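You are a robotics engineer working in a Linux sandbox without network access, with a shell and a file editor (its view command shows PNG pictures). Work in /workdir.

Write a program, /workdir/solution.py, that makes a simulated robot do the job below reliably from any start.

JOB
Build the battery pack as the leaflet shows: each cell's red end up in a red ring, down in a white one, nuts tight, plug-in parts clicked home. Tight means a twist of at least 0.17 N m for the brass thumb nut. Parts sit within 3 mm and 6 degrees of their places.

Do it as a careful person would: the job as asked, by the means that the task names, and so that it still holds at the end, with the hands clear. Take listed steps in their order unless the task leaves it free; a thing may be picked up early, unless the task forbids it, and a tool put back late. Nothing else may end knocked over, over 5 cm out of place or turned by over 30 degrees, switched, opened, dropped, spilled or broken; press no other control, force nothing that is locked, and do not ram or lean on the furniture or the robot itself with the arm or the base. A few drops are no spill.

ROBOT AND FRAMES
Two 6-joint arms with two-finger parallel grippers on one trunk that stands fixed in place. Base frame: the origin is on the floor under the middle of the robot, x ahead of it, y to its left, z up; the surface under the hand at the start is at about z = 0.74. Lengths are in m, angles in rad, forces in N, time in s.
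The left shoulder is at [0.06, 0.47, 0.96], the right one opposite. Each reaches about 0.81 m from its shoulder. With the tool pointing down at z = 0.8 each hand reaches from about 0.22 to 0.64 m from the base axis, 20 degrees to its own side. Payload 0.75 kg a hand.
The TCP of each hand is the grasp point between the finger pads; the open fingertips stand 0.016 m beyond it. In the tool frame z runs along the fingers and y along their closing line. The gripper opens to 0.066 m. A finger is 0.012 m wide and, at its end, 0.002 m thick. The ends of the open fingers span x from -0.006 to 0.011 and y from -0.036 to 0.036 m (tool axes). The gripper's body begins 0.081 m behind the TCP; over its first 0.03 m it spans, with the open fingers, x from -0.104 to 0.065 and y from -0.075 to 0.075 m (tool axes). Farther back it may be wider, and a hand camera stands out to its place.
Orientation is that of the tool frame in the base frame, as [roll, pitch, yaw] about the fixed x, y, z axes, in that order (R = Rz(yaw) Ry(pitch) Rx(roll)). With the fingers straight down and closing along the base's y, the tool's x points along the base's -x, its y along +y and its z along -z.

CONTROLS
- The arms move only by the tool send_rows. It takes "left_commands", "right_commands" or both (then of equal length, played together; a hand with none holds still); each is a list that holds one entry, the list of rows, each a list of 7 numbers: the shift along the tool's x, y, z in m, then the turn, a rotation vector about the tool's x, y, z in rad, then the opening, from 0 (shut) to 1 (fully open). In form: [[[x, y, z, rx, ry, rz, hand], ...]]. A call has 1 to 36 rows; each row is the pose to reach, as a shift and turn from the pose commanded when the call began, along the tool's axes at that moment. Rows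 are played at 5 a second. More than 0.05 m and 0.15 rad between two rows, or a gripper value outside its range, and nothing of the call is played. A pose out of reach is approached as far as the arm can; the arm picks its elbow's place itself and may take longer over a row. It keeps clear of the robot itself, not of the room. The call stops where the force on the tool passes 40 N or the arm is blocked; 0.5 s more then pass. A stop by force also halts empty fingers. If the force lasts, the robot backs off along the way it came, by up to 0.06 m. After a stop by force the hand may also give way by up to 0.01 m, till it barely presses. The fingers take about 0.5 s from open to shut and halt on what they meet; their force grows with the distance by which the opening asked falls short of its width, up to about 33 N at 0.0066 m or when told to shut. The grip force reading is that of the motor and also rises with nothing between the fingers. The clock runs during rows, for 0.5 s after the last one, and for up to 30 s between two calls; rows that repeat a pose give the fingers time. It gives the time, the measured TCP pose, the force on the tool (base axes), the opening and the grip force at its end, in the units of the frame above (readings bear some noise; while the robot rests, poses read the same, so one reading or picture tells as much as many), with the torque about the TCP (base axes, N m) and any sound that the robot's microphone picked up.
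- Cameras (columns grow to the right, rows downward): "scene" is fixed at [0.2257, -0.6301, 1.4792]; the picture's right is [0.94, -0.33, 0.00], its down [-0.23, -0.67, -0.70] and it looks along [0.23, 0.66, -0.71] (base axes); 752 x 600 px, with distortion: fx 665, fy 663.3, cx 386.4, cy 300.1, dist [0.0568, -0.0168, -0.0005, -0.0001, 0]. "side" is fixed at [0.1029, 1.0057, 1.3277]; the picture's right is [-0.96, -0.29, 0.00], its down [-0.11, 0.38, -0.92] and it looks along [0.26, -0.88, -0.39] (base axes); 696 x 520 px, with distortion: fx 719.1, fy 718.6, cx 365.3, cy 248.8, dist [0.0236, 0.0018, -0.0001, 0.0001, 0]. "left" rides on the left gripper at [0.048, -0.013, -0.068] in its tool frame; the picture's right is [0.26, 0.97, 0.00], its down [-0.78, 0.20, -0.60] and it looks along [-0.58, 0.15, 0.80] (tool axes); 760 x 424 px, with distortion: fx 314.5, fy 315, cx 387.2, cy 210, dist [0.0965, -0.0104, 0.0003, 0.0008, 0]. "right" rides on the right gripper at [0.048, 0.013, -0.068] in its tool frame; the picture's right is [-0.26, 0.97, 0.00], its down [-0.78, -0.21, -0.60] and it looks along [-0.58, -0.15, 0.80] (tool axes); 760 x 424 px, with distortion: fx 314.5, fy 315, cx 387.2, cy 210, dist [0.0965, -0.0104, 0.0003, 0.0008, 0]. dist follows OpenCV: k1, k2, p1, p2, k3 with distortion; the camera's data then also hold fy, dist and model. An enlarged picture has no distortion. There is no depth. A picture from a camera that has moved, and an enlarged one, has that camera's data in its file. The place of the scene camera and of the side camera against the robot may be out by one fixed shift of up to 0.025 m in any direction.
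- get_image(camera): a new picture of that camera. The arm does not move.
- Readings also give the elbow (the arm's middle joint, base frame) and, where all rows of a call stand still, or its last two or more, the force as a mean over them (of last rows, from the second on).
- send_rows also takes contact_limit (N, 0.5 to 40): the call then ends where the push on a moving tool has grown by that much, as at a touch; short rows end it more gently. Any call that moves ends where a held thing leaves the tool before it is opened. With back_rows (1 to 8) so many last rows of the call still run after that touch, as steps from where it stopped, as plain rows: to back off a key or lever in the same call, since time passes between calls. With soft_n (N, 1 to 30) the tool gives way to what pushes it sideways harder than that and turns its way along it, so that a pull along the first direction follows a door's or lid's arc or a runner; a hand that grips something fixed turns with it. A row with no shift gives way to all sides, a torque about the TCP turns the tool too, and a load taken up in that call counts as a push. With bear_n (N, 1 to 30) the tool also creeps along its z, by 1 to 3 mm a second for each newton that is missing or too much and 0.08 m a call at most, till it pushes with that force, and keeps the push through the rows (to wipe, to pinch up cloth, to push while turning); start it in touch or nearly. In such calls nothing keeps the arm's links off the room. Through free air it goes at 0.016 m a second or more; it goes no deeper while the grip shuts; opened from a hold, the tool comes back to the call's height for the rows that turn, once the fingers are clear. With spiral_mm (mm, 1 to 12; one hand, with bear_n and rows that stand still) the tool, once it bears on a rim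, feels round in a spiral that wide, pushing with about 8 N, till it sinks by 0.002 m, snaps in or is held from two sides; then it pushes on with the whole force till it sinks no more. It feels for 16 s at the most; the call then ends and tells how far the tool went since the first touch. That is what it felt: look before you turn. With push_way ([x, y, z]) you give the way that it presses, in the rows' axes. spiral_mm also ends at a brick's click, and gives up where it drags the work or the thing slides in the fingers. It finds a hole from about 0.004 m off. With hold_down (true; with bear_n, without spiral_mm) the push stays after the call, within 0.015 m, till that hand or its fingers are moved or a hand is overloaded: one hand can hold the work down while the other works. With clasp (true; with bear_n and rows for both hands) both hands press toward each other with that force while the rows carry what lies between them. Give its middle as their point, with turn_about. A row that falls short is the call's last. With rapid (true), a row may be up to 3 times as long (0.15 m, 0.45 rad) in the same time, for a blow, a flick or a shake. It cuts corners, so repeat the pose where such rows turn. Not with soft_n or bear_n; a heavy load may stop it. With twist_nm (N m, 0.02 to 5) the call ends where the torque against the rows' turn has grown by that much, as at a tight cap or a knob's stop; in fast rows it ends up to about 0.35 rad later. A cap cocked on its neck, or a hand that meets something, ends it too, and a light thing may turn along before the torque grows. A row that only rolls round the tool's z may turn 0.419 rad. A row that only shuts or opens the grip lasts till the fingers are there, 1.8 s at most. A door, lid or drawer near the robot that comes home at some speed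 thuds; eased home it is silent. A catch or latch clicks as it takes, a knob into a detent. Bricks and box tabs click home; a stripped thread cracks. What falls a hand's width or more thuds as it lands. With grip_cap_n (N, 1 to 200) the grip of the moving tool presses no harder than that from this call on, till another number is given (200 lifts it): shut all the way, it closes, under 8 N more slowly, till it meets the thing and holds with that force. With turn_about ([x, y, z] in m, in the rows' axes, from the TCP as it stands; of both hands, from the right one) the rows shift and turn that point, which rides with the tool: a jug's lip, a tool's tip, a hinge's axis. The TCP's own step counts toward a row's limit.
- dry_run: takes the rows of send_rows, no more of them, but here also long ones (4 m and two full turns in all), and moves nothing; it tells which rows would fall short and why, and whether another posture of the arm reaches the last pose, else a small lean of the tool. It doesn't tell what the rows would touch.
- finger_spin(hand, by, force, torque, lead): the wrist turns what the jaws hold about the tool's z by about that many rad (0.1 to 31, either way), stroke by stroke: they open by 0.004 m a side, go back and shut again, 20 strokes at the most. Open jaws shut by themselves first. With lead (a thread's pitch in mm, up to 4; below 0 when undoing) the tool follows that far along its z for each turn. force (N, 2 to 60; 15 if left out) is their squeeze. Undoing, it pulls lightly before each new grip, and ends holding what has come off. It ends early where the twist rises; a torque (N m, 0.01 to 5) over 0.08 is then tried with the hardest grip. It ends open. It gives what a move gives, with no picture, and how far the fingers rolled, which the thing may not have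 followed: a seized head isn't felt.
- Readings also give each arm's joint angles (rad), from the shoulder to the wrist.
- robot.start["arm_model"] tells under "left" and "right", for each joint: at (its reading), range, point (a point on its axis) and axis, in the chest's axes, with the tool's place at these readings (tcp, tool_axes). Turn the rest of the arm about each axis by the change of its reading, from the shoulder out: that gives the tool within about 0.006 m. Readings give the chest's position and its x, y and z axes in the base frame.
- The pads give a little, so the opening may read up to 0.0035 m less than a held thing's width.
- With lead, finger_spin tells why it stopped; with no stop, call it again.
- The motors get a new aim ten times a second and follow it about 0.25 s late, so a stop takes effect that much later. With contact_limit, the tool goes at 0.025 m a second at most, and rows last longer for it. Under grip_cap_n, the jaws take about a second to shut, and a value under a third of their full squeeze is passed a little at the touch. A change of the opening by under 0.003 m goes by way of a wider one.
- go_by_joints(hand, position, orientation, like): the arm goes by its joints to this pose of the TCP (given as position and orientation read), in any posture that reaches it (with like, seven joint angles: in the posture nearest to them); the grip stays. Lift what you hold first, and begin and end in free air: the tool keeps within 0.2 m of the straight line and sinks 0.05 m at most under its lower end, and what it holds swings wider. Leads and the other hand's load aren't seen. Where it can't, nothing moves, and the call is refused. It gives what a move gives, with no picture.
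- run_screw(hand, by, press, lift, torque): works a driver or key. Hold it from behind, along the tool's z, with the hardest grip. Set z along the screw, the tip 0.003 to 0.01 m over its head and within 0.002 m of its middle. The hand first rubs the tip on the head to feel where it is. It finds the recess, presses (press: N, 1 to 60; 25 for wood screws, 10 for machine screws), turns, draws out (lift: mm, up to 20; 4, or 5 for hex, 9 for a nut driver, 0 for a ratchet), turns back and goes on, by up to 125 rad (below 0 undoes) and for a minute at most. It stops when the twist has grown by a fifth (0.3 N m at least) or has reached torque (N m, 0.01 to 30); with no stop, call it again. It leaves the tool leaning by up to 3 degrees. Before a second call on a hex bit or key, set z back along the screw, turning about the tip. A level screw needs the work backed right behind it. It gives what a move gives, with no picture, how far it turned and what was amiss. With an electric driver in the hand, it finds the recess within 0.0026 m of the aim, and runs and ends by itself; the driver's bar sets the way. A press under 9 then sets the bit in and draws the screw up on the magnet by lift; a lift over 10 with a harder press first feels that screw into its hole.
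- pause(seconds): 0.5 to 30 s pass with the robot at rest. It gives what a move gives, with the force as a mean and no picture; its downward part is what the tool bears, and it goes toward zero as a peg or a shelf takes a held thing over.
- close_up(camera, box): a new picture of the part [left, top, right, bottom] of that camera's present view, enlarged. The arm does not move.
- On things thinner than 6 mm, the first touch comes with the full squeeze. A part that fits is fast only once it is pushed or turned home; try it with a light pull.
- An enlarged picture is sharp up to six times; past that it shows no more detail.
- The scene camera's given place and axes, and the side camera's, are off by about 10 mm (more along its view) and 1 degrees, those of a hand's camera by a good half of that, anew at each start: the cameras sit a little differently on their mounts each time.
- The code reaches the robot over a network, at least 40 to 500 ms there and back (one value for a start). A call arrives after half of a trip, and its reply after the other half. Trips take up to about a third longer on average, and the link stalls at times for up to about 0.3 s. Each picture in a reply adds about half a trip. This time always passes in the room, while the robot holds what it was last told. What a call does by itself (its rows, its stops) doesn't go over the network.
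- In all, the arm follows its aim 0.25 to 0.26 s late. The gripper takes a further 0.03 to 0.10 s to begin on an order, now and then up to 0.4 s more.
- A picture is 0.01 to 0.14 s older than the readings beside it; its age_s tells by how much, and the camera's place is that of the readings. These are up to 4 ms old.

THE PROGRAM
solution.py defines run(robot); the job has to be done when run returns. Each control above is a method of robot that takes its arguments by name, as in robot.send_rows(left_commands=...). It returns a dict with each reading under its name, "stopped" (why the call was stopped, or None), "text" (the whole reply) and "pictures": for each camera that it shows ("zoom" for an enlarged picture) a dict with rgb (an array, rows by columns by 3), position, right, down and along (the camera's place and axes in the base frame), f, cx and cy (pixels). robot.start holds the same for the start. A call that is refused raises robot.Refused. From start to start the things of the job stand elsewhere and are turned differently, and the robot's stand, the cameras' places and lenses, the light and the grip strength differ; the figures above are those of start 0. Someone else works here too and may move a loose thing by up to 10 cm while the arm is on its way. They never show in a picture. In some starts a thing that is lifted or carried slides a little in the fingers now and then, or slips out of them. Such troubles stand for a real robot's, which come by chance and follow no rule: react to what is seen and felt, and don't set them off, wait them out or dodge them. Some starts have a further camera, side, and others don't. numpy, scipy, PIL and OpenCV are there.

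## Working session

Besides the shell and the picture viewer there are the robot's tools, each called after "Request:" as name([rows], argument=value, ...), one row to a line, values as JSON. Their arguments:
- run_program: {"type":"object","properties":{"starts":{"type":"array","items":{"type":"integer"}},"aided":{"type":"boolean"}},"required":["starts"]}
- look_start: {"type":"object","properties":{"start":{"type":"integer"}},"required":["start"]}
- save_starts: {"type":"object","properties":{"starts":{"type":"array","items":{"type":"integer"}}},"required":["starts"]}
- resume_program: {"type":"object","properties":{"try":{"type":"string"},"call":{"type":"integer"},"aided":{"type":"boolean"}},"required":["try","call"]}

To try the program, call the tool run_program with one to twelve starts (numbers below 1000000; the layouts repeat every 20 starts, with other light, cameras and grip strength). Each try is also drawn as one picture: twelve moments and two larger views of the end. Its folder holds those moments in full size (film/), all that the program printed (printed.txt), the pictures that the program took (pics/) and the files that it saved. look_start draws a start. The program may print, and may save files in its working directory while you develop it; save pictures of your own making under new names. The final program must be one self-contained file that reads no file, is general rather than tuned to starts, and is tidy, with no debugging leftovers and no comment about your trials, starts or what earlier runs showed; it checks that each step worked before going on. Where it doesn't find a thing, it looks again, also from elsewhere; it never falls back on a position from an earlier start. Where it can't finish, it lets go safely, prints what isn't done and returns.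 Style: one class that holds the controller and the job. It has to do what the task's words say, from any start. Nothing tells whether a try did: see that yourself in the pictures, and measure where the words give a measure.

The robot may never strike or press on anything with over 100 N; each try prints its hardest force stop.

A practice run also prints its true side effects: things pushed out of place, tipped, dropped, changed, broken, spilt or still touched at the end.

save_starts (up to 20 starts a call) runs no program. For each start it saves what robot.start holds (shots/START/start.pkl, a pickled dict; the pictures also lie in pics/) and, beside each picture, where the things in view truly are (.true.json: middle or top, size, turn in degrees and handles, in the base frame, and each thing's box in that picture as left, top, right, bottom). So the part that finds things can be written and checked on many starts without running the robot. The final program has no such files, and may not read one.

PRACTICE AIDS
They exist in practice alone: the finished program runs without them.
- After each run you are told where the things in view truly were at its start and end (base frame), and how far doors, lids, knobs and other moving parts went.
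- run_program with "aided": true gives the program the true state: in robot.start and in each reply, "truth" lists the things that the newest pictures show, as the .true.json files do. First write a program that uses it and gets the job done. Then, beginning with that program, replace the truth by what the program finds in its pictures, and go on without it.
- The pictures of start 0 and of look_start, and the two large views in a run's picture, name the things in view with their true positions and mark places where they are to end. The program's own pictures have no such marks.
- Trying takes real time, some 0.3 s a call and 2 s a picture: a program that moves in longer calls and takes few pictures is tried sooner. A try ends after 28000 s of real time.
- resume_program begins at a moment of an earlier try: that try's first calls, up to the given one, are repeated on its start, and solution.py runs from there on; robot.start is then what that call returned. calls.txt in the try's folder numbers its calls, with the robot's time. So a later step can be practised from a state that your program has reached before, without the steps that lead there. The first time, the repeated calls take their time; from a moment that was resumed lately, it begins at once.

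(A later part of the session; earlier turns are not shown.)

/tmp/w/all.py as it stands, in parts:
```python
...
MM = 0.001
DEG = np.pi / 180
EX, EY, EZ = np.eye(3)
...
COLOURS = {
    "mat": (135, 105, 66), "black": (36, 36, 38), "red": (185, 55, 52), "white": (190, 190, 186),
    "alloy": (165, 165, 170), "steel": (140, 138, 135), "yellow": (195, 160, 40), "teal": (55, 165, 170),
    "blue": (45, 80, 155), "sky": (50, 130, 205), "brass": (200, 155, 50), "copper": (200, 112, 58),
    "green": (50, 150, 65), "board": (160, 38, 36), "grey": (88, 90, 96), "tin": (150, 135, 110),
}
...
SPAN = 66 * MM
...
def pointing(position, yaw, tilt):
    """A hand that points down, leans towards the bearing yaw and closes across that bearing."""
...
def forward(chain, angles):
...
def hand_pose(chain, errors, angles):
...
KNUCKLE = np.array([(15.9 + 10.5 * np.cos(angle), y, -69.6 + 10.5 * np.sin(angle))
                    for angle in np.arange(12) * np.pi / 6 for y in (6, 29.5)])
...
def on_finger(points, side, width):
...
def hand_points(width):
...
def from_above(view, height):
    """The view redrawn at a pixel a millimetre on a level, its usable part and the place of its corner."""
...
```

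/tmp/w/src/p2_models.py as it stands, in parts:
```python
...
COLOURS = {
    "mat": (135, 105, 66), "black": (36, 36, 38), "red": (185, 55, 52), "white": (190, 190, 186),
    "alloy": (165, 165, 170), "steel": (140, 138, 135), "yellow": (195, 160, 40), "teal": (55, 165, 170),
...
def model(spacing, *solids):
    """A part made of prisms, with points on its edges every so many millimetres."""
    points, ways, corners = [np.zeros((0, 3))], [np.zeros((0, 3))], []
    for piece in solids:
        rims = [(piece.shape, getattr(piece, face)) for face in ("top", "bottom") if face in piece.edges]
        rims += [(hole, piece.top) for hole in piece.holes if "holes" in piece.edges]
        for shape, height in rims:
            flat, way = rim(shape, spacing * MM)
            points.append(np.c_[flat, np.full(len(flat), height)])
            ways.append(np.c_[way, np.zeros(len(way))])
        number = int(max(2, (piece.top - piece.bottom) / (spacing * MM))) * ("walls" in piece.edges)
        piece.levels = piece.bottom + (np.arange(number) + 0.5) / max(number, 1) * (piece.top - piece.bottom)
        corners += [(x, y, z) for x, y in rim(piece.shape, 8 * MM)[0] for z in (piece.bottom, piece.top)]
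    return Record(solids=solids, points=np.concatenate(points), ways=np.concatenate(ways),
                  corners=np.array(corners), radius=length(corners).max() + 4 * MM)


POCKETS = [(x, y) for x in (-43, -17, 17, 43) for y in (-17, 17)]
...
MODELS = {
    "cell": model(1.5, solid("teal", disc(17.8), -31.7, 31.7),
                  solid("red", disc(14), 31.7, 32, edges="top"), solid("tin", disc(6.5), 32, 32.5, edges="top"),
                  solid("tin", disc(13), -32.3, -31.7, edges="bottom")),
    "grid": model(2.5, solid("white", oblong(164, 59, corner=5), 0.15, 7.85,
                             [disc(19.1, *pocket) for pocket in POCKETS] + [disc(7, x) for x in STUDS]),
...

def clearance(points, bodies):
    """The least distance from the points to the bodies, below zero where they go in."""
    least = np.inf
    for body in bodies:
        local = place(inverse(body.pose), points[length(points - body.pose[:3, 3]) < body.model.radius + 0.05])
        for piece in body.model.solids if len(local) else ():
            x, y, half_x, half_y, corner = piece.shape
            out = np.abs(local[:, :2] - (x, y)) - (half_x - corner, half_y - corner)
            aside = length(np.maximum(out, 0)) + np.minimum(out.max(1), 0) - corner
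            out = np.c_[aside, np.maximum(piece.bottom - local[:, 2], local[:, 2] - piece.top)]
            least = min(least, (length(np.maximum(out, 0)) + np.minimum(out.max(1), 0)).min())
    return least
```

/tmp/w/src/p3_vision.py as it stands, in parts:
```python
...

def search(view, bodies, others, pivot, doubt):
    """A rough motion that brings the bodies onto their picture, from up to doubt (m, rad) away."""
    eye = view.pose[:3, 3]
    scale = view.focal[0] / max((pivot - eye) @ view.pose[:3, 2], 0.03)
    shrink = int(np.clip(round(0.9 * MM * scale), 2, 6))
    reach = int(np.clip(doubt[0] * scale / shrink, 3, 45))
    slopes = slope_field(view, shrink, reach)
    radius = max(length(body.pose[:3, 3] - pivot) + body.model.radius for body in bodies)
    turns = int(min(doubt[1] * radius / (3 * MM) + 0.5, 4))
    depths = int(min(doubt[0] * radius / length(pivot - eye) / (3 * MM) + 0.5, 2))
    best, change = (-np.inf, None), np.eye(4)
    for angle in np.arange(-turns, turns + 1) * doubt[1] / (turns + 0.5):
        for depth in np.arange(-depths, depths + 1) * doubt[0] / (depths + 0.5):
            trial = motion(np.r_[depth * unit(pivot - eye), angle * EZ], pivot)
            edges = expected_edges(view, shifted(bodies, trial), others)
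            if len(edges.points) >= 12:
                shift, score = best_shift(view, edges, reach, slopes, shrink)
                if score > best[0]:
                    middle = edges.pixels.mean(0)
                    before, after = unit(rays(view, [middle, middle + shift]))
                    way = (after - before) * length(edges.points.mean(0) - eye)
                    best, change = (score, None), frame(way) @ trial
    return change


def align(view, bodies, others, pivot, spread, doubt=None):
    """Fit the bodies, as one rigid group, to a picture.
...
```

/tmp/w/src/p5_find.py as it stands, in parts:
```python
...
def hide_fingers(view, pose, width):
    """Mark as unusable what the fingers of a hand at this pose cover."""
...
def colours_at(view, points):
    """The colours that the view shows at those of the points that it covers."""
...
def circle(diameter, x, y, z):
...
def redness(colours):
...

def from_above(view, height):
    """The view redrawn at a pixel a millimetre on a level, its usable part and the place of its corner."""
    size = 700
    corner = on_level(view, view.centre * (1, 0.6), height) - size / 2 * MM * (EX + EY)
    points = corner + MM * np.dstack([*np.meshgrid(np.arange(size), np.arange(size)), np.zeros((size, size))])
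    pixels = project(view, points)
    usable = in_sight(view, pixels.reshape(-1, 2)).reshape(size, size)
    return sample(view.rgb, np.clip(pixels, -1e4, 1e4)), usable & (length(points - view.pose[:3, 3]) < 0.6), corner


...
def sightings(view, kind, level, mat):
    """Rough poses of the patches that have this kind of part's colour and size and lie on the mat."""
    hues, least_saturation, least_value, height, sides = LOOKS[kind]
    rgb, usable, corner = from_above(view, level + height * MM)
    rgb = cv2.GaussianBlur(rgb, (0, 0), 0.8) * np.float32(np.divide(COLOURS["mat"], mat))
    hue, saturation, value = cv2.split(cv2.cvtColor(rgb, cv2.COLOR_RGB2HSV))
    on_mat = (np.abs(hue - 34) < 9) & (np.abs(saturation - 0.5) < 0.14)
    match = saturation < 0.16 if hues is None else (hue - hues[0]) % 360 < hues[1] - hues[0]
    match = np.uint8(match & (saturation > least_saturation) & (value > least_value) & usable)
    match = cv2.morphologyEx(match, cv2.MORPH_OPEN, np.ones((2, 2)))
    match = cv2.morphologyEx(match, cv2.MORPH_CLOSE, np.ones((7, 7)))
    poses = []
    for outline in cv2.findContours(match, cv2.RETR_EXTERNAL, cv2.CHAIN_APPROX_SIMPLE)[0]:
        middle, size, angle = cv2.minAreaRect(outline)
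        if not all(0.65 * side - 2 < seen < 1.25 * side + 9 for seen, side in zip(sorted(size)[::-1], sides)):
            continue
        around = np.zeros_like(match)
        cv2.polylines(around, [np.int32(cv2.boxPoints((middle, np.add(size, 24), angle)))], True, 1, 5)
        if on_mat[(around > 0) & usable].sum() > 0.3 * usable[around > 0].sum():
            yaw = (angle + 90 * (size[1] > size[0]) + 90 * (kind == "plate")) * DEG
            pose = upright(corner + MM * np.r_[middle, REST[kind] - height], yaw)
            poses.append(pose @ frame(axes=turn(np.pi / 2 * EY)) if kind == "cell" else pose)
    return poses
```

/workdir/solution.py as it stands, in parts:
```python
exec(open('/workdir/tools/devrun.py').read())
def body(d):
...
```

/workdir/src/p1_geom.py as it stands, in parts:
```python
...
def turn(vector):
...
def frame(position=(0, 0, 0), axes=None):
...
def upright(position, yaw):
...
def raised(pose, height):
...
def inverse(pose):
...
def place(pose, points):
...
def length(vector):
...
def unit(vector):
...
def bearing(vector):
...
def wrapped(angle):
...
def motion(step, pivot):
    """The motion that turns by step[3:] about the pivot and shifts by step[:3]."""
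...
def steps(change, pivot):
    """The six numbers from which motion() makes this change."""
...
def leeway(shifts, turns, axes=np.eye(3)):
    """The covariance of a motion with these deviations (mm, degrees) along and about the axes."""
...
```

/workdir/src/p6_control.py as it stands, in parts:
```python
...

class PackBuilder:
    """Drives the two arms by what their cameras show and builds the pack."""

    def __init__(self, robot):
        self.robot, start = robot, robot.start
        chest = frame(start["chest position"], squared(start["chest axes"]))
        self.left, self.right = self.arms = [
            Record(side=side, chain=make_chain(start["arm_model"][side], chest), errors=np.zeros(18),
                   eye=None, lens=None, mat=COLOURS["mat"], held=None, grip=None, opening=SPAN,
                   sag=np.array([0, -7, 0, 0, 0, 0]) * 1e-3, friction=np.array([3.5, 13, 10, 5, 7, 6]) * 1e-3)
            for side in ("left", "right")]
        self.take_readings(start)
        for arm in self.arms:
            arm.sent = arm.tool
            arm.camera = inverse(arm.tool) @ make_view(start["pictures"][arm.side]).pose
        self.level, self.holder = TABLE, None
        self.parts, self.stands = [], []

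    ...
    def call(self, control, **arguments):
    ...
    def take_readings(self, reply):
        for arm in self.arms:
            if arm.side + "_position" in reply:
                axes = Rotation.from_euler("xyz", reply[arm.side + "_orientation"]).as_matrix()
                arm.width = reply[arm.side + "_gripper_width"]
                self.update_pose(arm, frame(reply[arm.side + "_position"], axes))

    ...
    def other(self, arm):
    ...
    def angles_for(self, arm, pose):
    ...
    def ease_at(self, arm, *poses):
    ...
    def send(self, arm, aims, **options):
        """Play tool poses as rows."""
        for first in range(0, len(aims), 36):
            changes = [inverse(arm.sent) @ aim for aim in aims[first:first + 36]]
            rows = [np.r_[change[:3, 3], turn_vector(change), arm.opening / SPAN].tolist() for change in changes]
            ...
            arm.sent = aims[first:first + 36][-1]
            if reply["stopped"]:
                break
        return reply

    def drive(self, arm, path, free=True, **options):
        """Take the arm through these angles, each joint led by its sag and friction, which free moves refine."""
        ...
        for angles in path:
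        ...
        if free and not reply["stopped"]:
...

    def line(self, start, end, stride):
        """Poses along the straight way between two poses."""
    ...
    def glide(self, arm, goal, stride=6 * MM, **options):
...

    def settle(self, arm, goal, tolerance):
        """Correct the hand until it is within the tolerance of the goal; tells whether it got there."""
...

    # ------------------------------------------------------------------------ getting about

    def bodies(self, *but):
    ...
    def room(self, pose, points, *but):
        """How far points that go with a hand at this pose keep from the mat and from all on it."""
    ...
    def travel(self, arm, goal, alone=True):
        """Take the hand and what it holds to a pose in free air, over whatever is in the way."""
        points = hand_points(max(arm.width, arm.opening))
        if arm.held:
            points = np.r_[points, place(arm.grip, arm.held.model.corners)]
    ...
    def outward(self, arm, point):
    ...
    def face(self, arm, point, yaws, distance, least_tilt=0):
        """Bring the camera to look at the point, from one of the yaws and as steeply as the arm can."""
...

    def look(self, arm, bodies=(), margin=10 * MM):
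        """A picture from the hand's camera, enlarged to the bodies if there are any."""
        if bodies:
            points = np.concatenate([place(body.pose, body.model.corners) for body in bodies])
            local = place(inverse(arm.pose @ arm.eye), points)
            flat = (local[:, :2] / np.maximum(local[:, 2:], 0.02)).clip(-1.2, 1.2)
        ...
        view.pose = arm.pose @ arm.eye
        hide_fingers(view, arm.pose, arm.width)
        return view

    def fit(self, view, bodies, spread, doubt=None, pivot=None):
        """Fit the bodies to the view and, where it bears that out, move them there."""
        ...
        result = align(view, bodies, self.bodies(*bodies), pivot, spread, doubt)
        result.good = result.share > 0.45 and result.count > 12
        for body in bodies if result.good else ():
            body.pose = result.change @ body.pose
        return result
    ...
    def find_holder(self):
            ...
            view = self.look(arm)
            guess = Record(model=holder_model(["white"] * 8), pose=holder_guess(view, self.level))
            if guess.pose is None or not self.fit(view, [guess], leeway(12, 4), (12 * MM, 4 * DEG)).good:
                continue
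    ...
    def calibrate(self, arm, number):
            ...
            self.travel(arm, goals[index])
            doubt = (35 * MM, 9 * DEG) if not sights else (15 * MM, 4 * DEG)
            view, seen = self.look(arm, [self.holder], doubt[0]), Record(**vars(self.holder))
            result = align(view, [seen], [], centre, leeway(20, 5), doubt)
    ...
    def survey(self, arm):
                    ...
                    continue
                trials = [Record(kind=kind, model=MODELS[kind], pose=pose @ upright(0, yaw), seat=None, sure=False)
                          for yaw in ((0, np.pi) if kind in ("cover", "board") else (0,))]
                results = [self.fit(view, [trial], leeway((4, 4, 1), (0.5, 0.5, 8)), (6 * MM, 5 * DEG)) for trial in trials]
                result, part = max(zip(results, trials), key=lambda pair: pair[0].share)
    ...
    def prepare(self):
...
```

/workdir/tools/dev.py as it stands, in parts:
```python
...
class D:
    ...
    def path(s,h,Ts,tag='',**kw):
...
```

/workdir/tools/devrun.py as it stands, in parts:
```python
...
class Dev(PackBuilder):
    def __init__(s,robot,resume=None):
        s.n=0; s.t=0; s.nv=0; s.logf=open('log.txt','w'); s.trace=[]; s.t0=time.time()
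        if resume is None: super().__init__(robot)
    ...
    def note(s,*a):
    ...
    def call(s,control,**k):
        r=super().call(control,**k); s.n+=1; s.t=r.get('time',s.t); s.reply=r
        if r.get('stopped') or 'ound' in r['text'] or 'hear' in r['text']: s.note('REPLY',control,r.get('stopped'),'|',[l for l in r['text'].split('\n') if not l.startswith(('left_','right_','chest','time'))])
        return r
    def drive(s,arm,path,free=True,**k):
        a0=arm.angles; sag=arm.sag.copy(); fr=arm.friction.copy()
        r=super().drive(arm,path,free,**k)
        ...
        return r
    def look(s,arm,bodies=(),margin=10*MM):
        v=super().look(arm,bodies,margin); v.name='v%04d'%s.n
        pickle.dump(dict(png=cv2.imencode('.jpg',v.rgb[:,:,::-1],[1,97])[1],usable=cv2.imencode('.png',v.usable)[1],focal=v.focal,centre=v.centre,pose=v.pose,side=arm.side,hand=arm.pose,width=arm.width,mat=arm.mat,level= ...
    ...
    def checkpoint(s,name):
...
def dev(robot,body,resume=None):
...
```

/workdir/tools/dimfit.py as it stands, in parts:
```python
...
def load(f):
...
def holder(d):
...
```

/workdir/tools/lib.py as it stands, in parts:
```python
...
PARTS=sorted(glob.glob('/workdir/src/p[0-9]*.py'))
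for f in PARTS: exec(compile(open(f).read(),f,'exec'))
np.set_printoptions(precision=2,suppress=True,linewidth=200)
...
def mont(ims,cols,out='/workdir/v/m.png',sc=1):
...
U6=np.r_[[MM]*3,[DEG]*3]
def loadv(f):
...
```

```bash
cd /workdir && python3 - <<'E'
import re
s=open('src/p6_control.py').read()
a=s.index('    def drive(self'); b=s.index('    def line(self')
s=s[:a]+'''    def take_aim(self, arm):
        """Make the commanded pose known, at the start or after the robot has steered by itself. Needs free air."""
        arm.sag, arm.ways, arm.adrift = SAG.copy(), np.zeros(6), False
        arm.sent = forward(arm.chain, arm.angles + arm.sag)
        self.call("go_by_joints", hand=arm.side, position=arm.sent[:3, 3].tolist(), like=arm.joints,
                  orientation=Rotation.from_matrix(arm.sent[:3, :3]).as_euler("xyz").tolist())

    def led(self, arm, angles):
        """The pose to command so that the soft joints come to these angles."""
        return forward(arm.chain, angles + arm.sag + arm.ways * FRICTION)

    def drive(self, arm, path, free=True, **options):
        """Take the arm through these angles; what a move in free air falls short by is added to the next."""
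        aims, last = [], arm.angles
        for angles in path:
            moves = np.abs(angles - last) > SLIGHT
            arm.ways, last = np.where(moves, np.sign(angles - last), arm.ways), np.where(moves, angles, last)
            aims.append(self.led(arm, angles))
        reply = self.send(arm, aims + aims[-1:], **options)
        if free and not reply["stopped"]:
            arm.sag = (arm.sag + path[-1] - arm.angles).clip(SAG - 0.03, SAG + 0.03)
        return reply

'''+s[b:]
a=s.index('    def settle(self'); b=s.index('    # ------------------------------------------------------------------------ getting about')
s=s[:a]+'''    def settle(self, arm, goal, tolerance, point=(0, 0, 0)):
        """Bring a point of the hand to where the goal has it, exactly sideways and roughly in height and turn."""
        for tries_left in range(9, -1, -1):
            pivot = place(arm.pose, point)
            miss = steps(goal @ inverse(arm.pose), pivot)
            self.note("  settle", arm.side, miss / U6)
            if length(miss[:2]) < tolerance and abs(miss[2]) < tolerance + 1 * MM and length(miss[3:]) < 30 * tolerance:
                return True
            if not tries_left:
                return False
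            if length(miss[:3]) > 4 * MM or length(miss[3:]) > 1.5 * DEG:
                self.glide(arm, raised(goal, min(max(-0.2 * miss[2], 0), 4 * MM)))
                continue
            rates = np.array([steps(hand_pose(arm.chain, arm.errors, arm.angles + nudge) @ inverse(arm.pose), pivot)
                              for nudge in np.diag(NIMBLE)]).T / CARE[:, None]
            step = np.linalg.solve(rates.T @ rates + np.eye(6), rates.T @ (miss / CARE))
            self.drive(arm, [arm.angles + step * NIMBLE])

    def rest(self, arm, width=None, **options):
        """Stay put with no joint pulling either way, and set the opening."""
        arm.ways = np.zeros(6)
        arm.opening = arm.opening if width is None else float(np.clip(width, 0, SPAN))
        return self.send(arm, [self.led(arm, arm.angles)] * (1 if width is None else 5), **options)

'''+s[b:]
s=s.replace('''held=None, grip=None, opening=SPAN,
                   sag=np.array([0, -7, 0, 0, 0, 0]) * 1e-3, friction=np.array([3.5, 13, 10, 5, 7, 6]) * 1e-3)''','''held=None, grip=None, opening=SPAN, adrift=True)''')
s=s.replace('''            arm.sent = arm.tool
''','')
s=s.replace('''                arm.width = reply[arm.side + "_gripper_width"]
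''','''                arm.width, arm.joints = reply[arm.side + "_gripper_width"], list(reply[arm.side + "_joint angles"])
''')
s=s.replace('''            if reply["stopped"]:
                break
        return reply
''','''            if reply["stopped"] or "bear_n" in options:
                arm.sent, arm.adrift = self.led(arm, arm.angles), True
                break
        return reply
''')
s=s.replace('''        points = hand_points(max(arm.width, arm.opening))
        if arm.held:''','''        if arm.adrift:
            self.take_aim(arm)
        points = hand_points(max(arm.width, arm.opening))
        if arm.held:''')
s=s.replace('''

class PackBuilder''','''
# For each joint (rad): how far the command has to lead it against gravity and against friction, the step
# below which friction is left alone, and how freely it is used to take out a small miss.
SAG = 1e-3 * np.array([0, -14, -7, 0, -1, 0])
FRICTION = 1e-3 * np.array([1.5, 9, 6, 3, 3, 3])
SLIGHT = 1e-3 * np.array([0.8, 5, 10, 5, 10, 10])
NIMBLE = 1e-3 * np.array([20, 8, 6, 12, 15, 30])
CARE = np.r_[0.2 * MM, 0.2 * MM, 0.6 * MM, [0.4 * DEG] * 3]


class PackBuilder''')
open('src/p6_control.py','w').write(s)
s=open('tools/devrun.py').read()
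s=s.replace("a0=arm.angles; sag=arm.sag.copy(); fr=arm.friction.copy()","a0=arm.angles; sag=arm.sag.copy(); fr=arm.ways.copy()")
open('tools/devrun.py','w').write(s)
E
cat > /tmp/a.py <<'E'
exec(open('tools/lib.py').read())
ims=[]
for n in (36,38,41,52):
    v=loadv('runs/007_start12/v%04d.pkl'%n)
    rgb,us,c=from_above(v,v.level+.01)
    rgb=cv2.GaussianBlur(rgb,(0,0),.8)*np.float32(np.divide(COLOURS['mat'],v.mat))
    h,s,val=cv2.split(cv2.cvtColor(rgb,cv2.COLOR_RGB2HSV))
    print(v.mat, np.median(v.rgb[v.usable>0],axis=0))
    ims+= [(rgb.clip(0,255)*us[...,None]).astype(np.uint8)[:,:,::-1],np.dstack([(s*400).clip(0,255)*us]*3).astype(np.uint8)]
mont(ims,4,sc=.55)
E
python3 /tmp/a.py
```

```text
[138.  109.   74.5] [144. 119.  98.]
[138.  109.   74.5] [130. 111.  78.]
[138.  109.   74.5] [148. 123. 109.]
[138.  109.   74.5] [138. 129. 102.]
```

View /workdir/v/m.png

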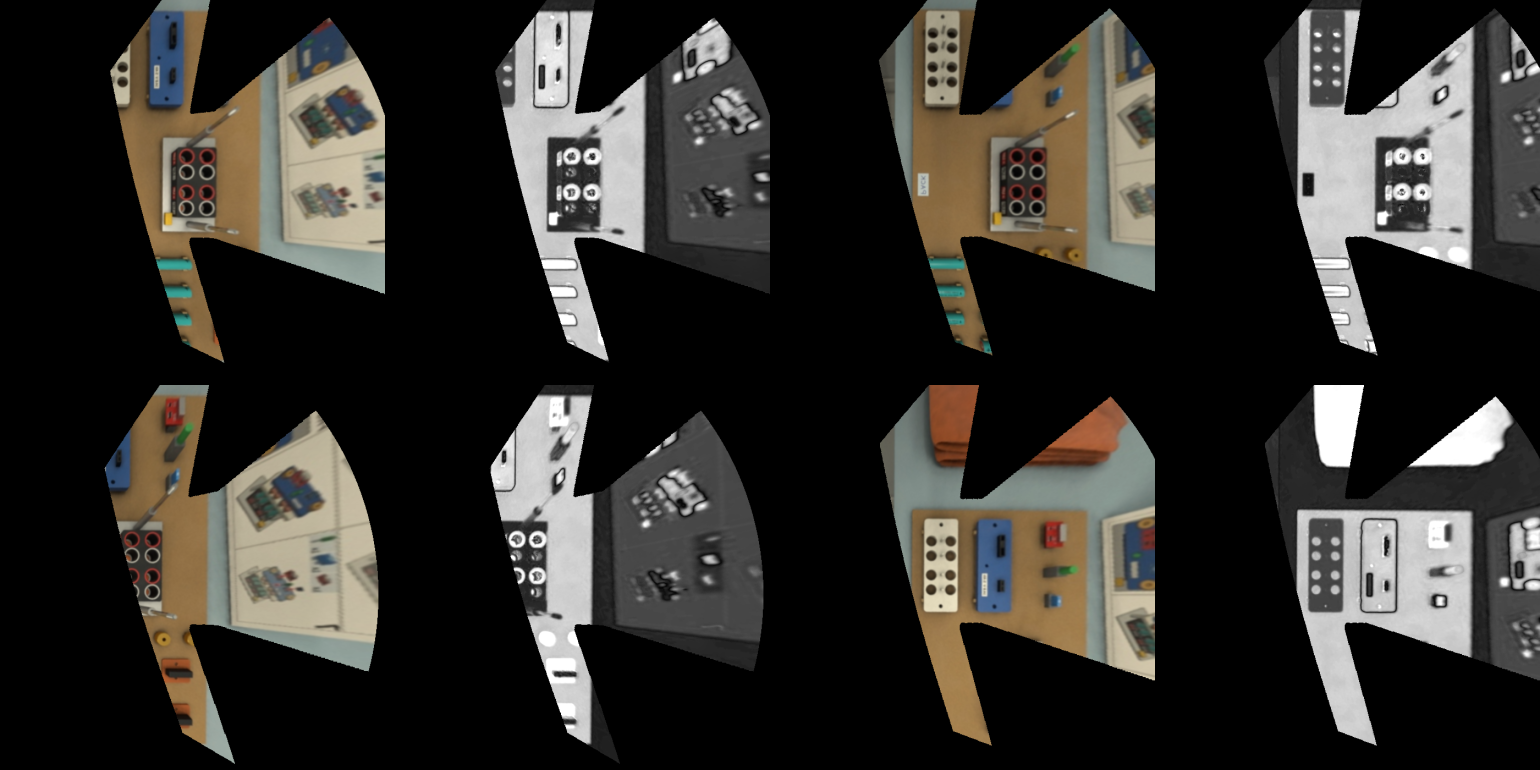

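```bash
cd /workdir && python3 - <<'E'
s=open('src/p2_models.py').read()
s=s.replace('"mat": (135, 105, 66)','"mat": (132, 106, 74)')
s=s.replace('''def clearance(points, bodies):''','''def corners(body):
    return place(body.pose, body.model.corners)


def clearance(points, bodies):''')
s=s.replace("    points, ways, corners = [np.zeros((0, 3))]","    points, ways, outer = [np.zeros((0, 3))]").replace("corners += [(x, y, z)","outer += [(x, y, z)").replace("corners=np.array(corners), radius=length(corners)","corners=np.array(outer), radius=length(outer)")
open('src/p2_models.py','w').write(s)
s=open('src/p5_find.py').read()
s=s.replace("np.abs(saturation - 0.5) < 0.14","np.abs(saturation - 0.45) < 0.14").replace("saturation < 0.16 if","saturation < 0.25 if")
s=s.replace('''    poses = []
    for outline in''','''    poses, border = [], cv2.dilate(np.uint8(~usable), np.ones((5, 5)))
    for outline in''')
s=s.replace('''        around = np.zeros_like(match)
''','''        if border[outline[:, 0, 1], outline[:, 0, 0]].any():
            continue
        around = np.zeros_like(match)
''')
s=s.replace('''def from_above(''','''def red_end(view, cell):
    """Which end of a cell (1 or -1 along its z) is red, by the end that faces the camera; 0 if that is unclear."""
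    facing = unit(view.pose[:3, 3] - cell.pose[:3, 3]) @ cell.pose[:3, 2]
    colours = colours_at(view, place(cell.pose, circle(10, 0, 0, 32 * np.sign(facing))))
    if abs(facing) < 0.45 or len(colours) < 10:
        return 0
    red = np.median(redness(colours))
    return int(np.sign(facing)) * (1 if red > 0.33 else -1 if -0.1 < red < 0.22 else 0)


def from_above(''')
open('src/p5_find.py','w').write(s)

s=open('src/p3_vision.py').read()
s=s.replace('''def search(view, bodies, others, pivot, doubt):
    """A rough motion that brings the bodies onto their picture, from up to doubt (m, rad) away."""''','''def search(view, bodies, others, pivot, doubt):
    """A rough motion that brings the bodies onto their picture; doubt is a distance and a rotation vector."""''')
s=s.replace("turns = int(min(doubt[1] * radius","turns = int(min(length(doubt[1]) * radius")
s=s.replace("for angle in np.arange(-turns, turns + 1) * doubt[1] / (turns + 0.5):","for share in np.arange(-turns, turns + 1) / (turns + 0.5):")
s=s.replace("angle * EZ], pivot)","share * doubt[1]], pivot)")
open('src/p3_vision.py','w').write(s)

s=open('src/p6_control.py').read()
s=s.replace("(12 * MM, 4 * DEG)","(12 * MM, 4 * DEG * EZ)").replace("(35 * MM, 9 * DEG) if not sights else (15 * MM, 4 * DEG)","(35 * MM, 9 * DEG * EZ) if not sights else (15 * MM, 4 * DEG * EZ)").replace("(6 * MM, 5 * DEG))","(6 * MM, 5 * DEG * EZ))")
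s=s.replace('''    def look(self, arm, bodies=(), margin=10 * MM):
        """A picture from the hand's camera, enlarged to the bodies if there are any."""
        if bodies:
            points = np.concatenate([place(body.pose, body.model.corners) for body in bodies])
''','''    def look(self, arm, points=None, margin=10 * MM):
        """A picture from the hand's camera, enlarged to the points if there are any."""
        if points is not None:
''')
s=s.replace("self.look(arm, [self.holder], doubt[0])","self.look(arm, corners(self.holder), doubt[0])")
s=s.replace('''        hide_fingers(view, arm.pose, arm.width)
        return view''','''        for each in self.arms:
            if (place(inverse(view.pose), place(each.pose, on_finger(KNUCKLE, 1, 0)))[:, 2] > 0.02).all() or each is arm:
                hide_fingers(view, each.pose, each.width)
        return view''')
s=s.replace('''        result.good = result.share > 0.45 and result.count > 12
''','''        result.good = result.share > 0.45 and result.count > 12
        self.note("fit", view.name, bodies[0].kind, result.share, round(result.count), steps(result.change, pivot) / U6, np.sqrt(np.diag(result.spread)) / U6)
''')
s=s.replace('guess = Record(model=holder_model','guess = Record(kind="holder", model=holder_model')
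s=s.replace("seat=None, sure=False)","seat=None)")
open('src/p6_control.py','w').write(s)

s=open('tools/devrun.py').read()
s=s.replace("def look(s,arm,bodies=(),margin=10*MM):\n        v=super().look(arm,bodies,margin)","def look(s,arm,points=None,margin=10*MM):\n        v=super().look(arm,points,margin); bodies=()")
s=s.replace("        if r.get('stopped') or 'ound' in r['text'] or 'hear' in r['text']: s.note('REPLY',control,r.get('stopped'),'|',[l for l in r['text'].split('\\n') if not l.startswith(('left_','right_','chest','time'))])",
"        x=[l for l in r['text'].split('\\n') if l.strip() and not l.startswith(('left_','right_','chest','time'))]\n        if control not in('get_image','close_up') and (r.get('stopped') or tuple(x) not in s.seen or 'ound' in r['text']): s.note('REPLY',control,r.get('stopped'),'|',x); s.seen.add(tuple(x))\n        if 'truth' in r: s.truth=r['truth']")
s=s.replace("s.n=0; s.t=0;","s.seen=set(); s.n=0; s.t=0;")
open('tools/devrun.py','w').write(s)
E
cat > src/p7_work.py <<'E'
    # ------------------------------------------------------------------------ picking up

    def merit(self, arm, pose, width, *but):
        """How well a hand fits at this pose and above it: over 0 where it can be, 1 where it has room to spare."""
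        freedom = (self.ease_at(arm, pose, raised(pose, 45 * MM)) - 0.1) / 0.25
        if freedom < 0:
            return freedom
        return min(freedom, self.room(pose, hand_points(width), *but) / (3 * MM), 1)

    def locate(self, arm, part):
        """Fit a loose part in an enlarged picture, and forget it if it is no longer there."""
        view = self.look(arm, corners(part))
        if not self.fit(view, [part], leeway((4, 4, 1.5), (0.7, 0.7, 8)), (7 * MM, 5 * DEG * EZ)).good:
            self.parts = [other for other in self.parts if other is not part]
            raise RuntimeError(f"the {part.kind} is not where it was")
        return view

    def squeeze(self, arm, part, width):
        """Shut the fingers on the part."""
        self.rest(arm, 0)
        self.note("gripped", part.kind, arm.width / MM)
        if not width - 4 * MM < arm.width < width + 2.5 * MM:
            raise RuntimeError(f"the fingers missed the {part.kind}")
        grip = inverse(arm.pose) @ part.pose
        arm.held, arm.grip = part, self.centred(grip, part.kind)

    def centred(self, grip, kind):
        grip = grip.copy()
        grip[1, 3] = 0
        return grip

    def pick(self, arm, part, hold, width, gap):
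        """Pick the part up; hold gives the hand's pose for the part's."""
        arm.opening = min(width + 2 * gap, SPAN)
        self.travel(arm, raised(hold(part.pose), 40 * MM))
        self.locate(arm, part)
        goal = hold(part.pose)
        self.settle(arm, raised(goal, 22 * MM), 1.2 * MM)
        self.settle(arm, goal, 0.7 * MM)
        self.squeeze(arm, part, width)
        self.glide(arm, raised(arm.pose, 40 * MM))

    def let_go(self, arm, width):
        arm.held = None
        self.rest(arm, width)

    def check_grip(self, arm, view):
        """Measure in the view how the held part sits in the fingers."""
        part, axes = arm.held, arm.pose[:3, :3]
        pivot = place(arm.pose, -5 * MM * EZ)
        result = self.fit(view, [part], leeway((2, 0.4, 2), (1.5, 5, 1.5), axes), (5 * MM, 6 * DEG * axes[:, 1]), pivot)
        if not result.good:
            raise RuntimeError(f"the {part.kind} is not seen in the fingers")
        arm.grip = inverse(arm.pose) @ part.pose
        self.note("grip", arm.grip[:3, 3] / MM, arm.grip[:3, 2] / DEG)

    # ------------------------------------------------------------------------ cells

    def read_cell(self, arm, cell):
        """Look at one end of a lying cell and turn its frame so that z runs to the red end."""
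        ahead = self.outward(arm, cell.pose[:3, 3])
        yaw = min((bearing(way * cell.pose[:3, 2]) for way in (1, -1)), key=lambda yaw: abs(wrapped(yaw - ahead)))
        for tilt in (20, 30):
            if self.face(arm, cell.pose[:3, 3], [yaw, yaw + 0.4, yaw - 0.4], 0.17, tilt * DEG):
                view = self.locate(arm, cell)
                end = red_end(view, cell)
                self.note("red end", end * cell.pose[:3, 2])
                if end:
                    cell.pose = cell.pose @ frame(axes=np.diag([1, end, end]))
                    return
        raise RuntimeError("the cell's red end was not made out")

    def pick_cell(self, cell, up):
        """Pick a lying cell up by its middle, with the end that is to go up on the camera's side."""
        self.pick(self.left, cell, lambda pose: pointing(pose[:3, 3] - 5 * MM * EZ, bearing(-up * pose[:3, 2]), 0),
                  18 * MM, 7 * MM)

    def hand_over(self, up, tilt):
        """Pass the cell from the left hand to the right one, which takes it by its upper end."""
        giver, taker, cell = self.left, self.right, self.left.held
        meeting = pointing([0.37, 0.02, self.level + 0.11], -90 * DEG, 58 * DEG) @ upright(0, np.pi)
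        self.travel(giver, meeting)
        self.rest(giver)

        def hold():
            axis = up * cell.pose[:3, 2]
            across = unit(np.cross(EZ, -axis))
            standing = frame(cell.pose[:3, 3], np.c_[np.cross(across, axis), across, axis])
            return standing @ pointing(18 * MM * EZ, 0, tilt)

        taker.opening = 32 * MM
        self.travel(taker, hold() @ frame(-45 * MM * EZ), alone=False)
        view = self.look(taker, corners(cell))
        seen = Record(**vars(cell))
        result = align(view, [seen], [], cell.pose[:3, 3], leeway(5, 3), (10 * MM, 0 * EZ))
        self.note("handover", view.name, result.share, steps(result.change, cell.pose[:3, 3]) / U6)
        cell.pose = result.change @ cell.pose
        self.note("red end", red_end(view, cell), up)
        giver.grip = inverse(giver.pose) @ cell.pose
        goal = hold()
        self.settle(taker, goal @ frame(-22 * MM * EZ), 1.5 * MM)
        self.settle(taker, goal, 0.8 * MM)
        self.squeeze(taker, cell, 18 * MM)
        self.let_go(giver, 34 * MM)
        self.glide(giver, giver.pose @ frame(-45 * MM * EZ))

    # ------------------------------------------------------------------------ setting down

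    def sight_seat(self, arm, seat, goal):
        """Look at the held part and its seat together; gives the hand's pose that sets the one in the other."""
        part, target = arm.held, goal @ arm.grip
        near = place(seat.pose, seat.around)
        view = self.look(arm, np.r_[corners(part), near], 6 * MM)
        self.check_grip(arm, view)
        seen = Record(**vars(self.holder))
        result = align(view, [seen], self.bodies(self.holder), seat.pose[:3, 3], leeway(2, 0.4), (4 * MM, 0 * EZ))
        self.note("seat", view.name, result.share, round(result.count), steps(result.change, seat.pose[:3, 3]) / U6, np.sqrt(np.diag(result.spread)) / U6)
        if result.share < 0.45:
            raise RuntimeError("the holder is not seen")
        return result.change

    def spun(self, arm, target, azimuth):
        """The hand's pose that sets its round part on the target with the hand turned to the azimuth."""
        goal = target @ inverse(arm.grip)
        return motion(np.r_[0, 0, 0, wrapped(azimuth + np.pi / 2 - bearing(goal[:3, 1])) * EZ], target[:3, 3]) @ goal

    def insert_cell(self, seat, azimuth):
        arm = self.right
        tip = lambda: place(arm.grip, -seat.up * 32 * MM * EZ)
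        goal = self.spun(arm, seat.pose, azimuth)
        self.travel(arm, raised(goal, 80 * MM))
        change = self.sight_seat(arm, seat, goal)
        goal = self.spun(arm, change @ seat.pose, azimuth)
        self.settle(arm, raised(goal, 70 * MM), 1.5 * MM, tip())
        self.settle(arm, raised(goal, 32 * MM), 1.2 * MM, tip())
        change = self.sight_seat(arm, seat, goal)
        goal = self.spun(arm, change @ seat.pose, azimuth)
        self.settle(arm, raised(goal, 25 * MM), 0.5 * MM, tip())
        self.glide(arm, raised(goal, 10 * MM), 3 * MM, free=False)
        self.note("in", steps(goal @ inverse(arm.pose), place(arm.pose, tip())) / U6, self.reply["right_force"])
        self.glide(arm, raised(goal, -3 * MM), 3 * MM, free=False)
        self.note("in", steps(goal @ inverse(arm.pose), place(arm.pose, tip())) / U6, self.reply["right_force"])
        part = arm.held
        self.let_go(arm, 24 * MM)
        part.pose, part.seat = seat.pose.copy(), seat
        self.glide(arm, raised(arm.pose, 45 * MM))
        self.fit(self.look(arm, corners(part)), [part], leeway(3, 2), (5 * MM, 0 * EZ))

    def cell_seats(self):
        seats = []
        for (x, y), paint in zip(POCKETS, self.holder.paints):
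            up = 1 if paint == "red" else -1
            pose = self.holder.pose @ frame(MM * np.array([x, y, 42.5]), np.diag([1, up, up]))
            seats.append(Record(kind="cell", pose=pose, up=up, around=circle(70, 0, 0, -up * 10.5)))
        return sorted(seats, key=lambda seat: -length(seat.pose[:2, 3] - self.right.chain.shoulder[:2]))
E
cat > /tmp/a.py <<'E'
exec(open('tools/lib.py').read().replace("for f in PARTS: exec(compile(open(f).read(),f,'exec'))","exec(compile(''.join(open(f).read()+'\\n' for f in PARTS),'all','exec'))"))
cp=pickle.load(open('runs/007_start12/cp_prepared.pkl','rb'))
d=PackBuilder.__new__(PackBuilder); d.__dict__.update(cp)
L,R=d.left,d.right
for x in(.33,.37):
  for y in (-.04,0,.04):
   for az in (-90,-100,-110):
    for t in (50,58):
        m=pointing([x,y,d.level+.11],az*DEG,t*DEG)@upright(0,np.pi)
        r=pointing([x,y-.02,d.level+.12],(az+180)*DEG,(90-t+15)*DEG)
        print(x,y,az,t,d.angles_for(L,m)/DEG,round(d.ease_at(L,m),2),round(d.ease_at(R,r),2),round(d.room(m,hand_points(.034))*1e3),round(d.room(r,hand_points(.034))*1e3))
print(L.chain.limits/DEG)
done=[]
for s in d.cell_seats():
    best=[]
    for az in range(0,121,15):
        row=[]
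        for t in (0,5,10,15,20,25,30):
            h=pointing(s.pose[:3,3]+18*MM*EZ,az*DEG,t*DEG)
            row.append(d.merit(R,h,.024))
        best.append(row)
    best=np.array(best); print(s.pose[:2,3],s.up); print(np.clip(best,0,1).T.round(1))
    d.parts.append(Record(kind='cell',model=MODELS['cell'],pose=s.pose))
E
sed -i "s/^for f in PARTS: exec(compile(open(f).read(),f,'exec'))/exec(compile(''.join(open(f).read()+'\\\\n' for f in PARTS),'all','exec'))/" tools/lib.py; head -4 tools/lib.py; python3 /tmp/a.py
```

```text
import pickle,json,glob,sys,time,os
PARTS=sorted(glob.glob('/workdir/src/p[0-9]*.py'))
exec(compile(''.join(open(f).read()+'\n' for f in PARTS),'all','exec'))
np.set_printoptions(precision=2,suppress=True,linewidth=200)
0.33 -0.04 -90 50 [-51.79 -48.93  89.17 -82.28  26.49 -75.74] 0.11 0.3 50 50
0.33 -0.04 -90 58 [ -50.37  -47.57   93.08 -104.18   31.12  -53.42] 0.08 0.27 50 50
0.33 -0.04 -100 50 [-49.06 -45.93  83.52 -74.15  36.64 -75.77] 0.29 0.02 50 50
0.33 -0.04 -100 58 [-47.34 -44.43  86.87 -90.27  40.15 -59.43] 0.32 0.1 50 50
0.33 -0.04 -110 50 [-47.06 -42.15  76.32 -67.54  46.84 -75.04] 0.47 -0.38 50 50
0.33 -0.04 -110 58 [-45.2  -40.48  78.99 -79.91  49.74 -62.93] 0.51 -0.07 50 50
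0.33 0 -90 50 [-48.27 -53.15  97.18 -87.08  28.55 -67.48] 0.15 0.29 50 50
0.33 0 -90 58 [ -46.61  -51.35  100.7  -105.97   34.42  -47.83] 0.05 0.23 50 50
0.33 0 -100 50 [-45.52 -50.15  91.59 -77.28  38.13 -68.75] 0.32 0.03 50 50
0.33 0 -100 58 [-43.59 -48.21  94.51 -91.75  42.71 -53.75] 0.3 0.05 50 50
0.33 0 -110 50 [-43.58 -46.49  84.69 -69.59  47.75 -68.7 ] 0.48 -0.42 50 50
0.33 0 -110 58 [-41.55 -44.39  86.9  -80.91  51.6  -57.31] 0.49 -0.12 50 50
0.33 0.04 -90 50 [-44.18 -56.96 104.31 -89.73  31.15 -60.86] 0.19 0.24 50 50
0.33 0.04 -90 58 [ -42.24  -54.7   107.48 -105.95   37.86  -43.5 ] 0.05 0.2 50 50
0.33 0.04 -100 50 [-41.46 -53.89  98.69 -79.    40.15 -62.74] 0.35 0.08 50 50
0.33 0.04 -100 58 [-39.3  -51.53 101.21 -91.8   45.52 -49.01] 0.3 0.03 50 50
0.33 0.04 -110 50 [-39.65 -50.28  91.95 -70.6   49.2  -63.08] 0.51 -0.41 50 50
0.33 0.04 -110 58 [-37.43 -47.77  93.75 -80.82  53.77 -52.43] 0.49 -0.15 50 50
0.37 -0.04 -90 50 [-47.81 -45.16  82.08 -75.56  30.29 -80.64] 0.18 0.39 50 50
0.37 -0.04 -90 58 [-46.35 -44.    86.01 -95.82  33.53 -60.17] 0.23 0.33 50 50
0.37 -0.04 -100 50 [-45.4  -41.75  75.59 -69.17  40.75 -79.51] 0.36 0.19 50 50
0.37 -0.04 -100 58 [-43.71 -40.43  78.93 -84.1   43.26 -64.7 ] 0.41 0.16 50 50
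0.37 -0.04 -110 50 [-43.69 -37.49  67.37 -63.72  51.32 -78.28] 0.5 -0.15 33 50
0.37 -0.04 -110 58 [-41.89 -35.96  70.01 -75.29  53.46 -67.42] 0.47 -0.01 30 50
0.37 0 -90 50 [-44.23 -49.34  90.09 -80.    32.   -72.61] 0.21 0.34 50 50
0.37 0 -90 58 [-42.56 -47.74  93.58 -97.91  36.53 -54.22] 0.19 0.3 50 50
0.37 0 -100 50 [-41.85 -45.99  83.79 -72.06  41.93 -72.63] 0.38 0.18 50 50
0.37 0 -100 58 [-39.97 -44.24  86.63 -85.66  45.55 -58.88] 0.4 0.12 50 50
0.37 0 -110 50 [-40.23 -41.94  76.06 -65.59  51.92 -71.96] 0.56 -0.15 50 50
0.37 0 -110 58 [-38.28 -39.99  78.17 -76.31  55.05 -61.68] 0.54 -0.06 50 50
0.37 0.04 -90 50 [-40.14 -53.03  97.11 -82.64  34.3  -65.98] 0.25 0.3 50 50
0.37 0.04 -90 58 [-38.24 -51.   100.19 -98.29  39.74 -49.51] 0.18 0.28 50 50
0.37 0.04 -100 50 [-37.84 -49.67  90.86 -73.71  43.69 -66.66] 0.41 0.12 50 50
0.37 0.04 -100 58 [-35.77 -47.51  93.27 -85.92  48.14 -53.99] 0.4 0.1 50 50
0.37 0.04 -110 50 [-36.37 -45.75  83.44 -66.55  53.12 -66.35] 0.58 -0.09 50 50
0.37 0.04 -110 58 [-34.27 -43.4   85.09 -76.33  57.01 -56.72] 0.57 -0.08 50 50
[[-175.01 -182.77   -9.22 -174.98 -105.04 -175.06]
 [ 174.99   -8.77  166.78  175.02  125.96  174.94]]
[ 0.52 -0.  ] -1
[[0.  0.  0.  0.  0.  0.  0.  0.  0. ]
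 [0.  0.  0.  0.  0.  0.  0.  0.  0. ]
 [0.  0.  0.  0.  0.  0.  0.  0.  0. ]
 [0.  0.  0.  0.  0.  0.  0.  0.  0. ]
 [0.  0.  0.  0.  0.  0.  0.  0.  0. ]
 [0.  0.1 0.  0.6 0.6 0.2 0.  0.  0. ]
 [0.  0.  0.2 0.9 0.8 0.6 0.  0.  0. ]]
[ 0.52 -0.03] 1
[[0.  0.  0.  0.  0.  0.  0.  0.  0. ]
 [0.  0.  0.  0.  0.  0.  0.  0.  0. ]
 [0.  0.  0.  0.  0.  0.  0.  0.  0. ]
 [0.  0.  0.  0.  0.  0.  0.  0.  0. ]
 [0.  0.  0.1 0.7 0.6 0.3 0.  0.  0. ]
 [0.  0.  0.4 1.  0.3 0.  0.  0.  0. ]
 [0.  0.  0.7 0.8 0.1 0.  0.3 0.  0. ]]
[ 0.49 -0.  ] -1
[[0.  0.  0.  0.  0.  0.  0.  0.  0. ]
 [0.  0.  0.  0.  0.  0.  0.  0.  0. ]
 [0.  0.  0.  0.  0.  0.  0.  0.  0. ]
 [0.  0.  0.  0.2 0.1 0.  0.  0.  0. ]
 [0.  0.5 0.7 0.8 0.8 0.6 0.  0.  0. ]
 [0.5 0.8 1.  1.  1.  0.9 0.6 0.  0. ]
 [0.6 1.  1.  0.7 0.9 1.  0.7 0.2 0. ]]
[ 0.53 -0.06] -1
[[0.  0.  0.  0.  0.  0.  0.  0.  0. ]
 [0.  0.  0.  0.  0.  0.  0.  0.  0. ]
 [0.  0.  0.  0.  0.  0.  0.  0.  0. ]
 [0.3 0.7 0.8 0.8 0.7 0.6 0.  0.  0. ]
 [0.7 1.  1.  1.  1.  0.9 0.6 0.  0. ]
 [0.9 1.  0.5 1.  1.  1.  0.8 0.1 0. ]
 [1.  1.  0.  0.5 0.8 1.  0.  0.4 0. ]]
[ 0.49 -0.03] 1
[[0.  0.  0.  0.  0.  0.  0.  0.  0. ]
 [0.  0.  0.  0.  0.  0.  0.  0.  0. ]
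 [0.  0.  0.  0.1 0.  0.  0.  0.  0. ]
 [0.  0.  0.  0.8 0.8 0.7 0.3 0.  0. ]
 [0.  0.  0.1 1.  1.  0.9 0.7 0.1 0. ]
 [0.  0.  0.4 1.  1.  1.  0.  0.  0. ]
 [0.  0.  0.7 0.5 0.7 1.  0.3 0.  0. ]]
[ 0.53 -0.09] 1
[[0.  0.  0.  0.  0.  0.  0.  0.  0. ]
 [0.  0.  0.  0.  0.  0.  0.  0.  0. ]
 [0.  0.  0.  0.8 0.7 0.6 0.2 0.  0. ]
 [0.  0.  0.  1.  1.  0.9 0.  0.  0. ]
 [0.  0.  0.  1.  1.  1.  0.  0.  0. ]
 [0.  0.  0.  1.  1.  1.  0.  0.  0. ]
 [0.  0.  0.  0.4 0.7 1.  0.  0.  0. ]]
[ 0.49 -0.06] -1
[[0.  0.  0.  0.  0.  0.  0.  0.  0. ]
 [0.1 0.3 0.3 0.4 0.3 0.2 0.1 0.  0. ]
 [0.8 0.9 0.9 0.9 0.9 0.8 0.7 0.4 0. ]
 [1.  1.  1.  1.  1.  1.  0.9 0.7 0.1]
 [1.  1.  1.  1.  1.  1.  1.  0.8 0.1]
 [1.  1.  1.  0.9 0.8 1.  1.  0.8 0. ]
 [1.  0.9 0.4 0.2 0.5 0.4 0.  0.8 0. ]]
[ 0.49 -0.09] 1
[[0.  0.  0.  0.1 0.3 0.3 0.3 0.4 0.4]
 [0.  0.  0.  0.  0.  0.9 0.8 0.8 0.6]
 [0.  0.  0.  0.2 0.  0.1 1.  0.9 0.7]
 [0.  0.  0.  0.  0.  0.  0.  1.  0.5]
 [0.  0.  0.1 0.  0.  0.  0.  0.9 0.1]
 [0.  0.  0.  0.  0.  0.  0.  0.8 0. ]
 [0.  0.  0.2 0.  0.  0.  0.  0.8 0. ]]
```

```bash
cd /workdir && python3 - <<'E'
s=open('src/p7_work.py').read()
s=s.replace("pointing([0.37, 0.02, self.level + 0.11], -90 * DEG, 58 * DEG)","pointing([0.385, 0, self.level + 0.11], -94 * DEG, 54 * DEG)")
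s+='''
    def set_cell(self, seat):
        options = [(tilt * DEG, azimuth * DEG) for tilt in range(5, 31, 5) for azimuth in range(0, 121, 15)]
        tilt, azimuth = max(options, key=lambda option: self.merit(
            self.right, pointing(seat.pose[:3, 3] + 18 * MM * EZ, option[1], option[0]), 24 * MM) - 0.3 * option[0] - 0.05 * abs(option[1] - 1))
        self.note("SEAT", seat.pose[:3, 3] / MM, seat.up, tilt / DEG, azimuth / DEG)
        cell = min((part for part in self.parts if part.kind == "cell" and not part.seat), key=lambda part: part.pose[1, 3] + 2 * part.pose[0, 3])
        self.read_cell(self.left, cell)
        self.pick_cell(cell, seat.up)
        self.hand_over(seat.up, tilt)
        self.insert_cell(seat, azimuth)
'''
open('src/p7_work.py','w').write(s)
E
cat > solution.py <<'E'
exec(open('/workdir/tools/devrun.py').read())
def body(d):
    d.prepare()
    d.seats=d.cell_seats()
    d.checkpoint('prepared')
    for s in d.seats[:2]:
        d.set_cell(s)
        d.checkpoint('cell%d'%d.n)
def run(robot): dev(robot,body)
E
```

```text
(no output)
```

Request:
run_program(starts=[12])

```text
start 12: the program ran to its end; ended at 364 s after 187 calls; force stops 0; side effects: none; picture: runs/010_start12/film.png
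truly, at the start (base frame, m): teal lithium cell middle [0.375, 0.245, 0.757], turned 90.0 degrees; teal lithium cell middle [0.375, 0.195, 0.757], turned 90.0 degrees; teal lithium cell middle [0.375, 0.145, 0.757], turned 90.0 degrees; teal lithium cell middle [0.375, 0.095, 0.757], turned 90.0 degrees; teal lithium cell middle [0.475, 0.245, 0.757], turned 90.0 degrees; teal lithium cell middle [0.475, 0.195, 0.757], turned 90.0 degrees; teal lithium cell middle [0.475, 0.145, 0.757], turned 90.0 degrees; teal lithium cell middle [0.475, 0.095, 0.757], turned 90.0 degrees; cell spacer grid middle [0.365, -0.272, 0.769], turned -90.0 degrees; copper contact plate middle [0.585, 0.225, 0.756], turned -90.0 degrees; copper contact plate middle [0.585, 0.14, 0.756], turned -90.0 degrees; battery pack cover middle [0.46, -0.272, 0.767], turned -90.0 degrees; brass thumb nut middle [0.555, 0.078, 0.754], turned 90.0 degrees; brass thumb nut middle [0.61, 0.078, 0.754], turned 90.0 degrees; green temperature probe middle [0.57, -0.262, 0.772], turned -90.0 degrees; blue blade fuse middle [0.57, -0.21, 0.761], turned -90.0 degrees
truly, at the end (base frame, m): teal lithium cell middle [0.522, -0.033, 0.791], turned -42.0 degrees; teal lithium cell middle [0.522, -0.007, 0.791], turned -44.0 degrees; teal lithium cell middle [0.375, 0.145, 0.757], turned 90.0 degrees; teal lithium cell middle [0.375, 0.095, 0.757], turned 90.0 degrees; teal lithium cell middle [0.475, 0.245, 0.757], turned 90.0 degrees; teal lithium cell middle [0.475, 0.195, 0.757], turned 90.0 degrees; teal lithium cell middle [0.475, 0.145, 0.757], turned 90.0 degrees; teal lithium cell middle [0.475, 0.095, 0.757], turned 90.0 degrees; cell spacer grid middle [0.365, -0.272, 0.769], turned -90.0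 degrees; copper contact plate middle [0.585, 0.225, 0.756], turned -90.0 degrees; copper contact plate middle [0.585, 0.14, 0.756], turned -90.0 degrees; battery pack cover middle [0.46, -0.272, 0.767], turned -90.0 degrees; brass thumb nut middle [0.555, 0.078, 0.754], turned 90.0 degrees; brass thumb nut middle [0.61, 0.078, 0.754], turned 90.0 degrees; green temperature probe middle [0.57, -0.262, 0.772], turned -90.0 degrees; blue blade fuse middle [0.57, -0.21, 0.761], turned -90.0 degrees
```

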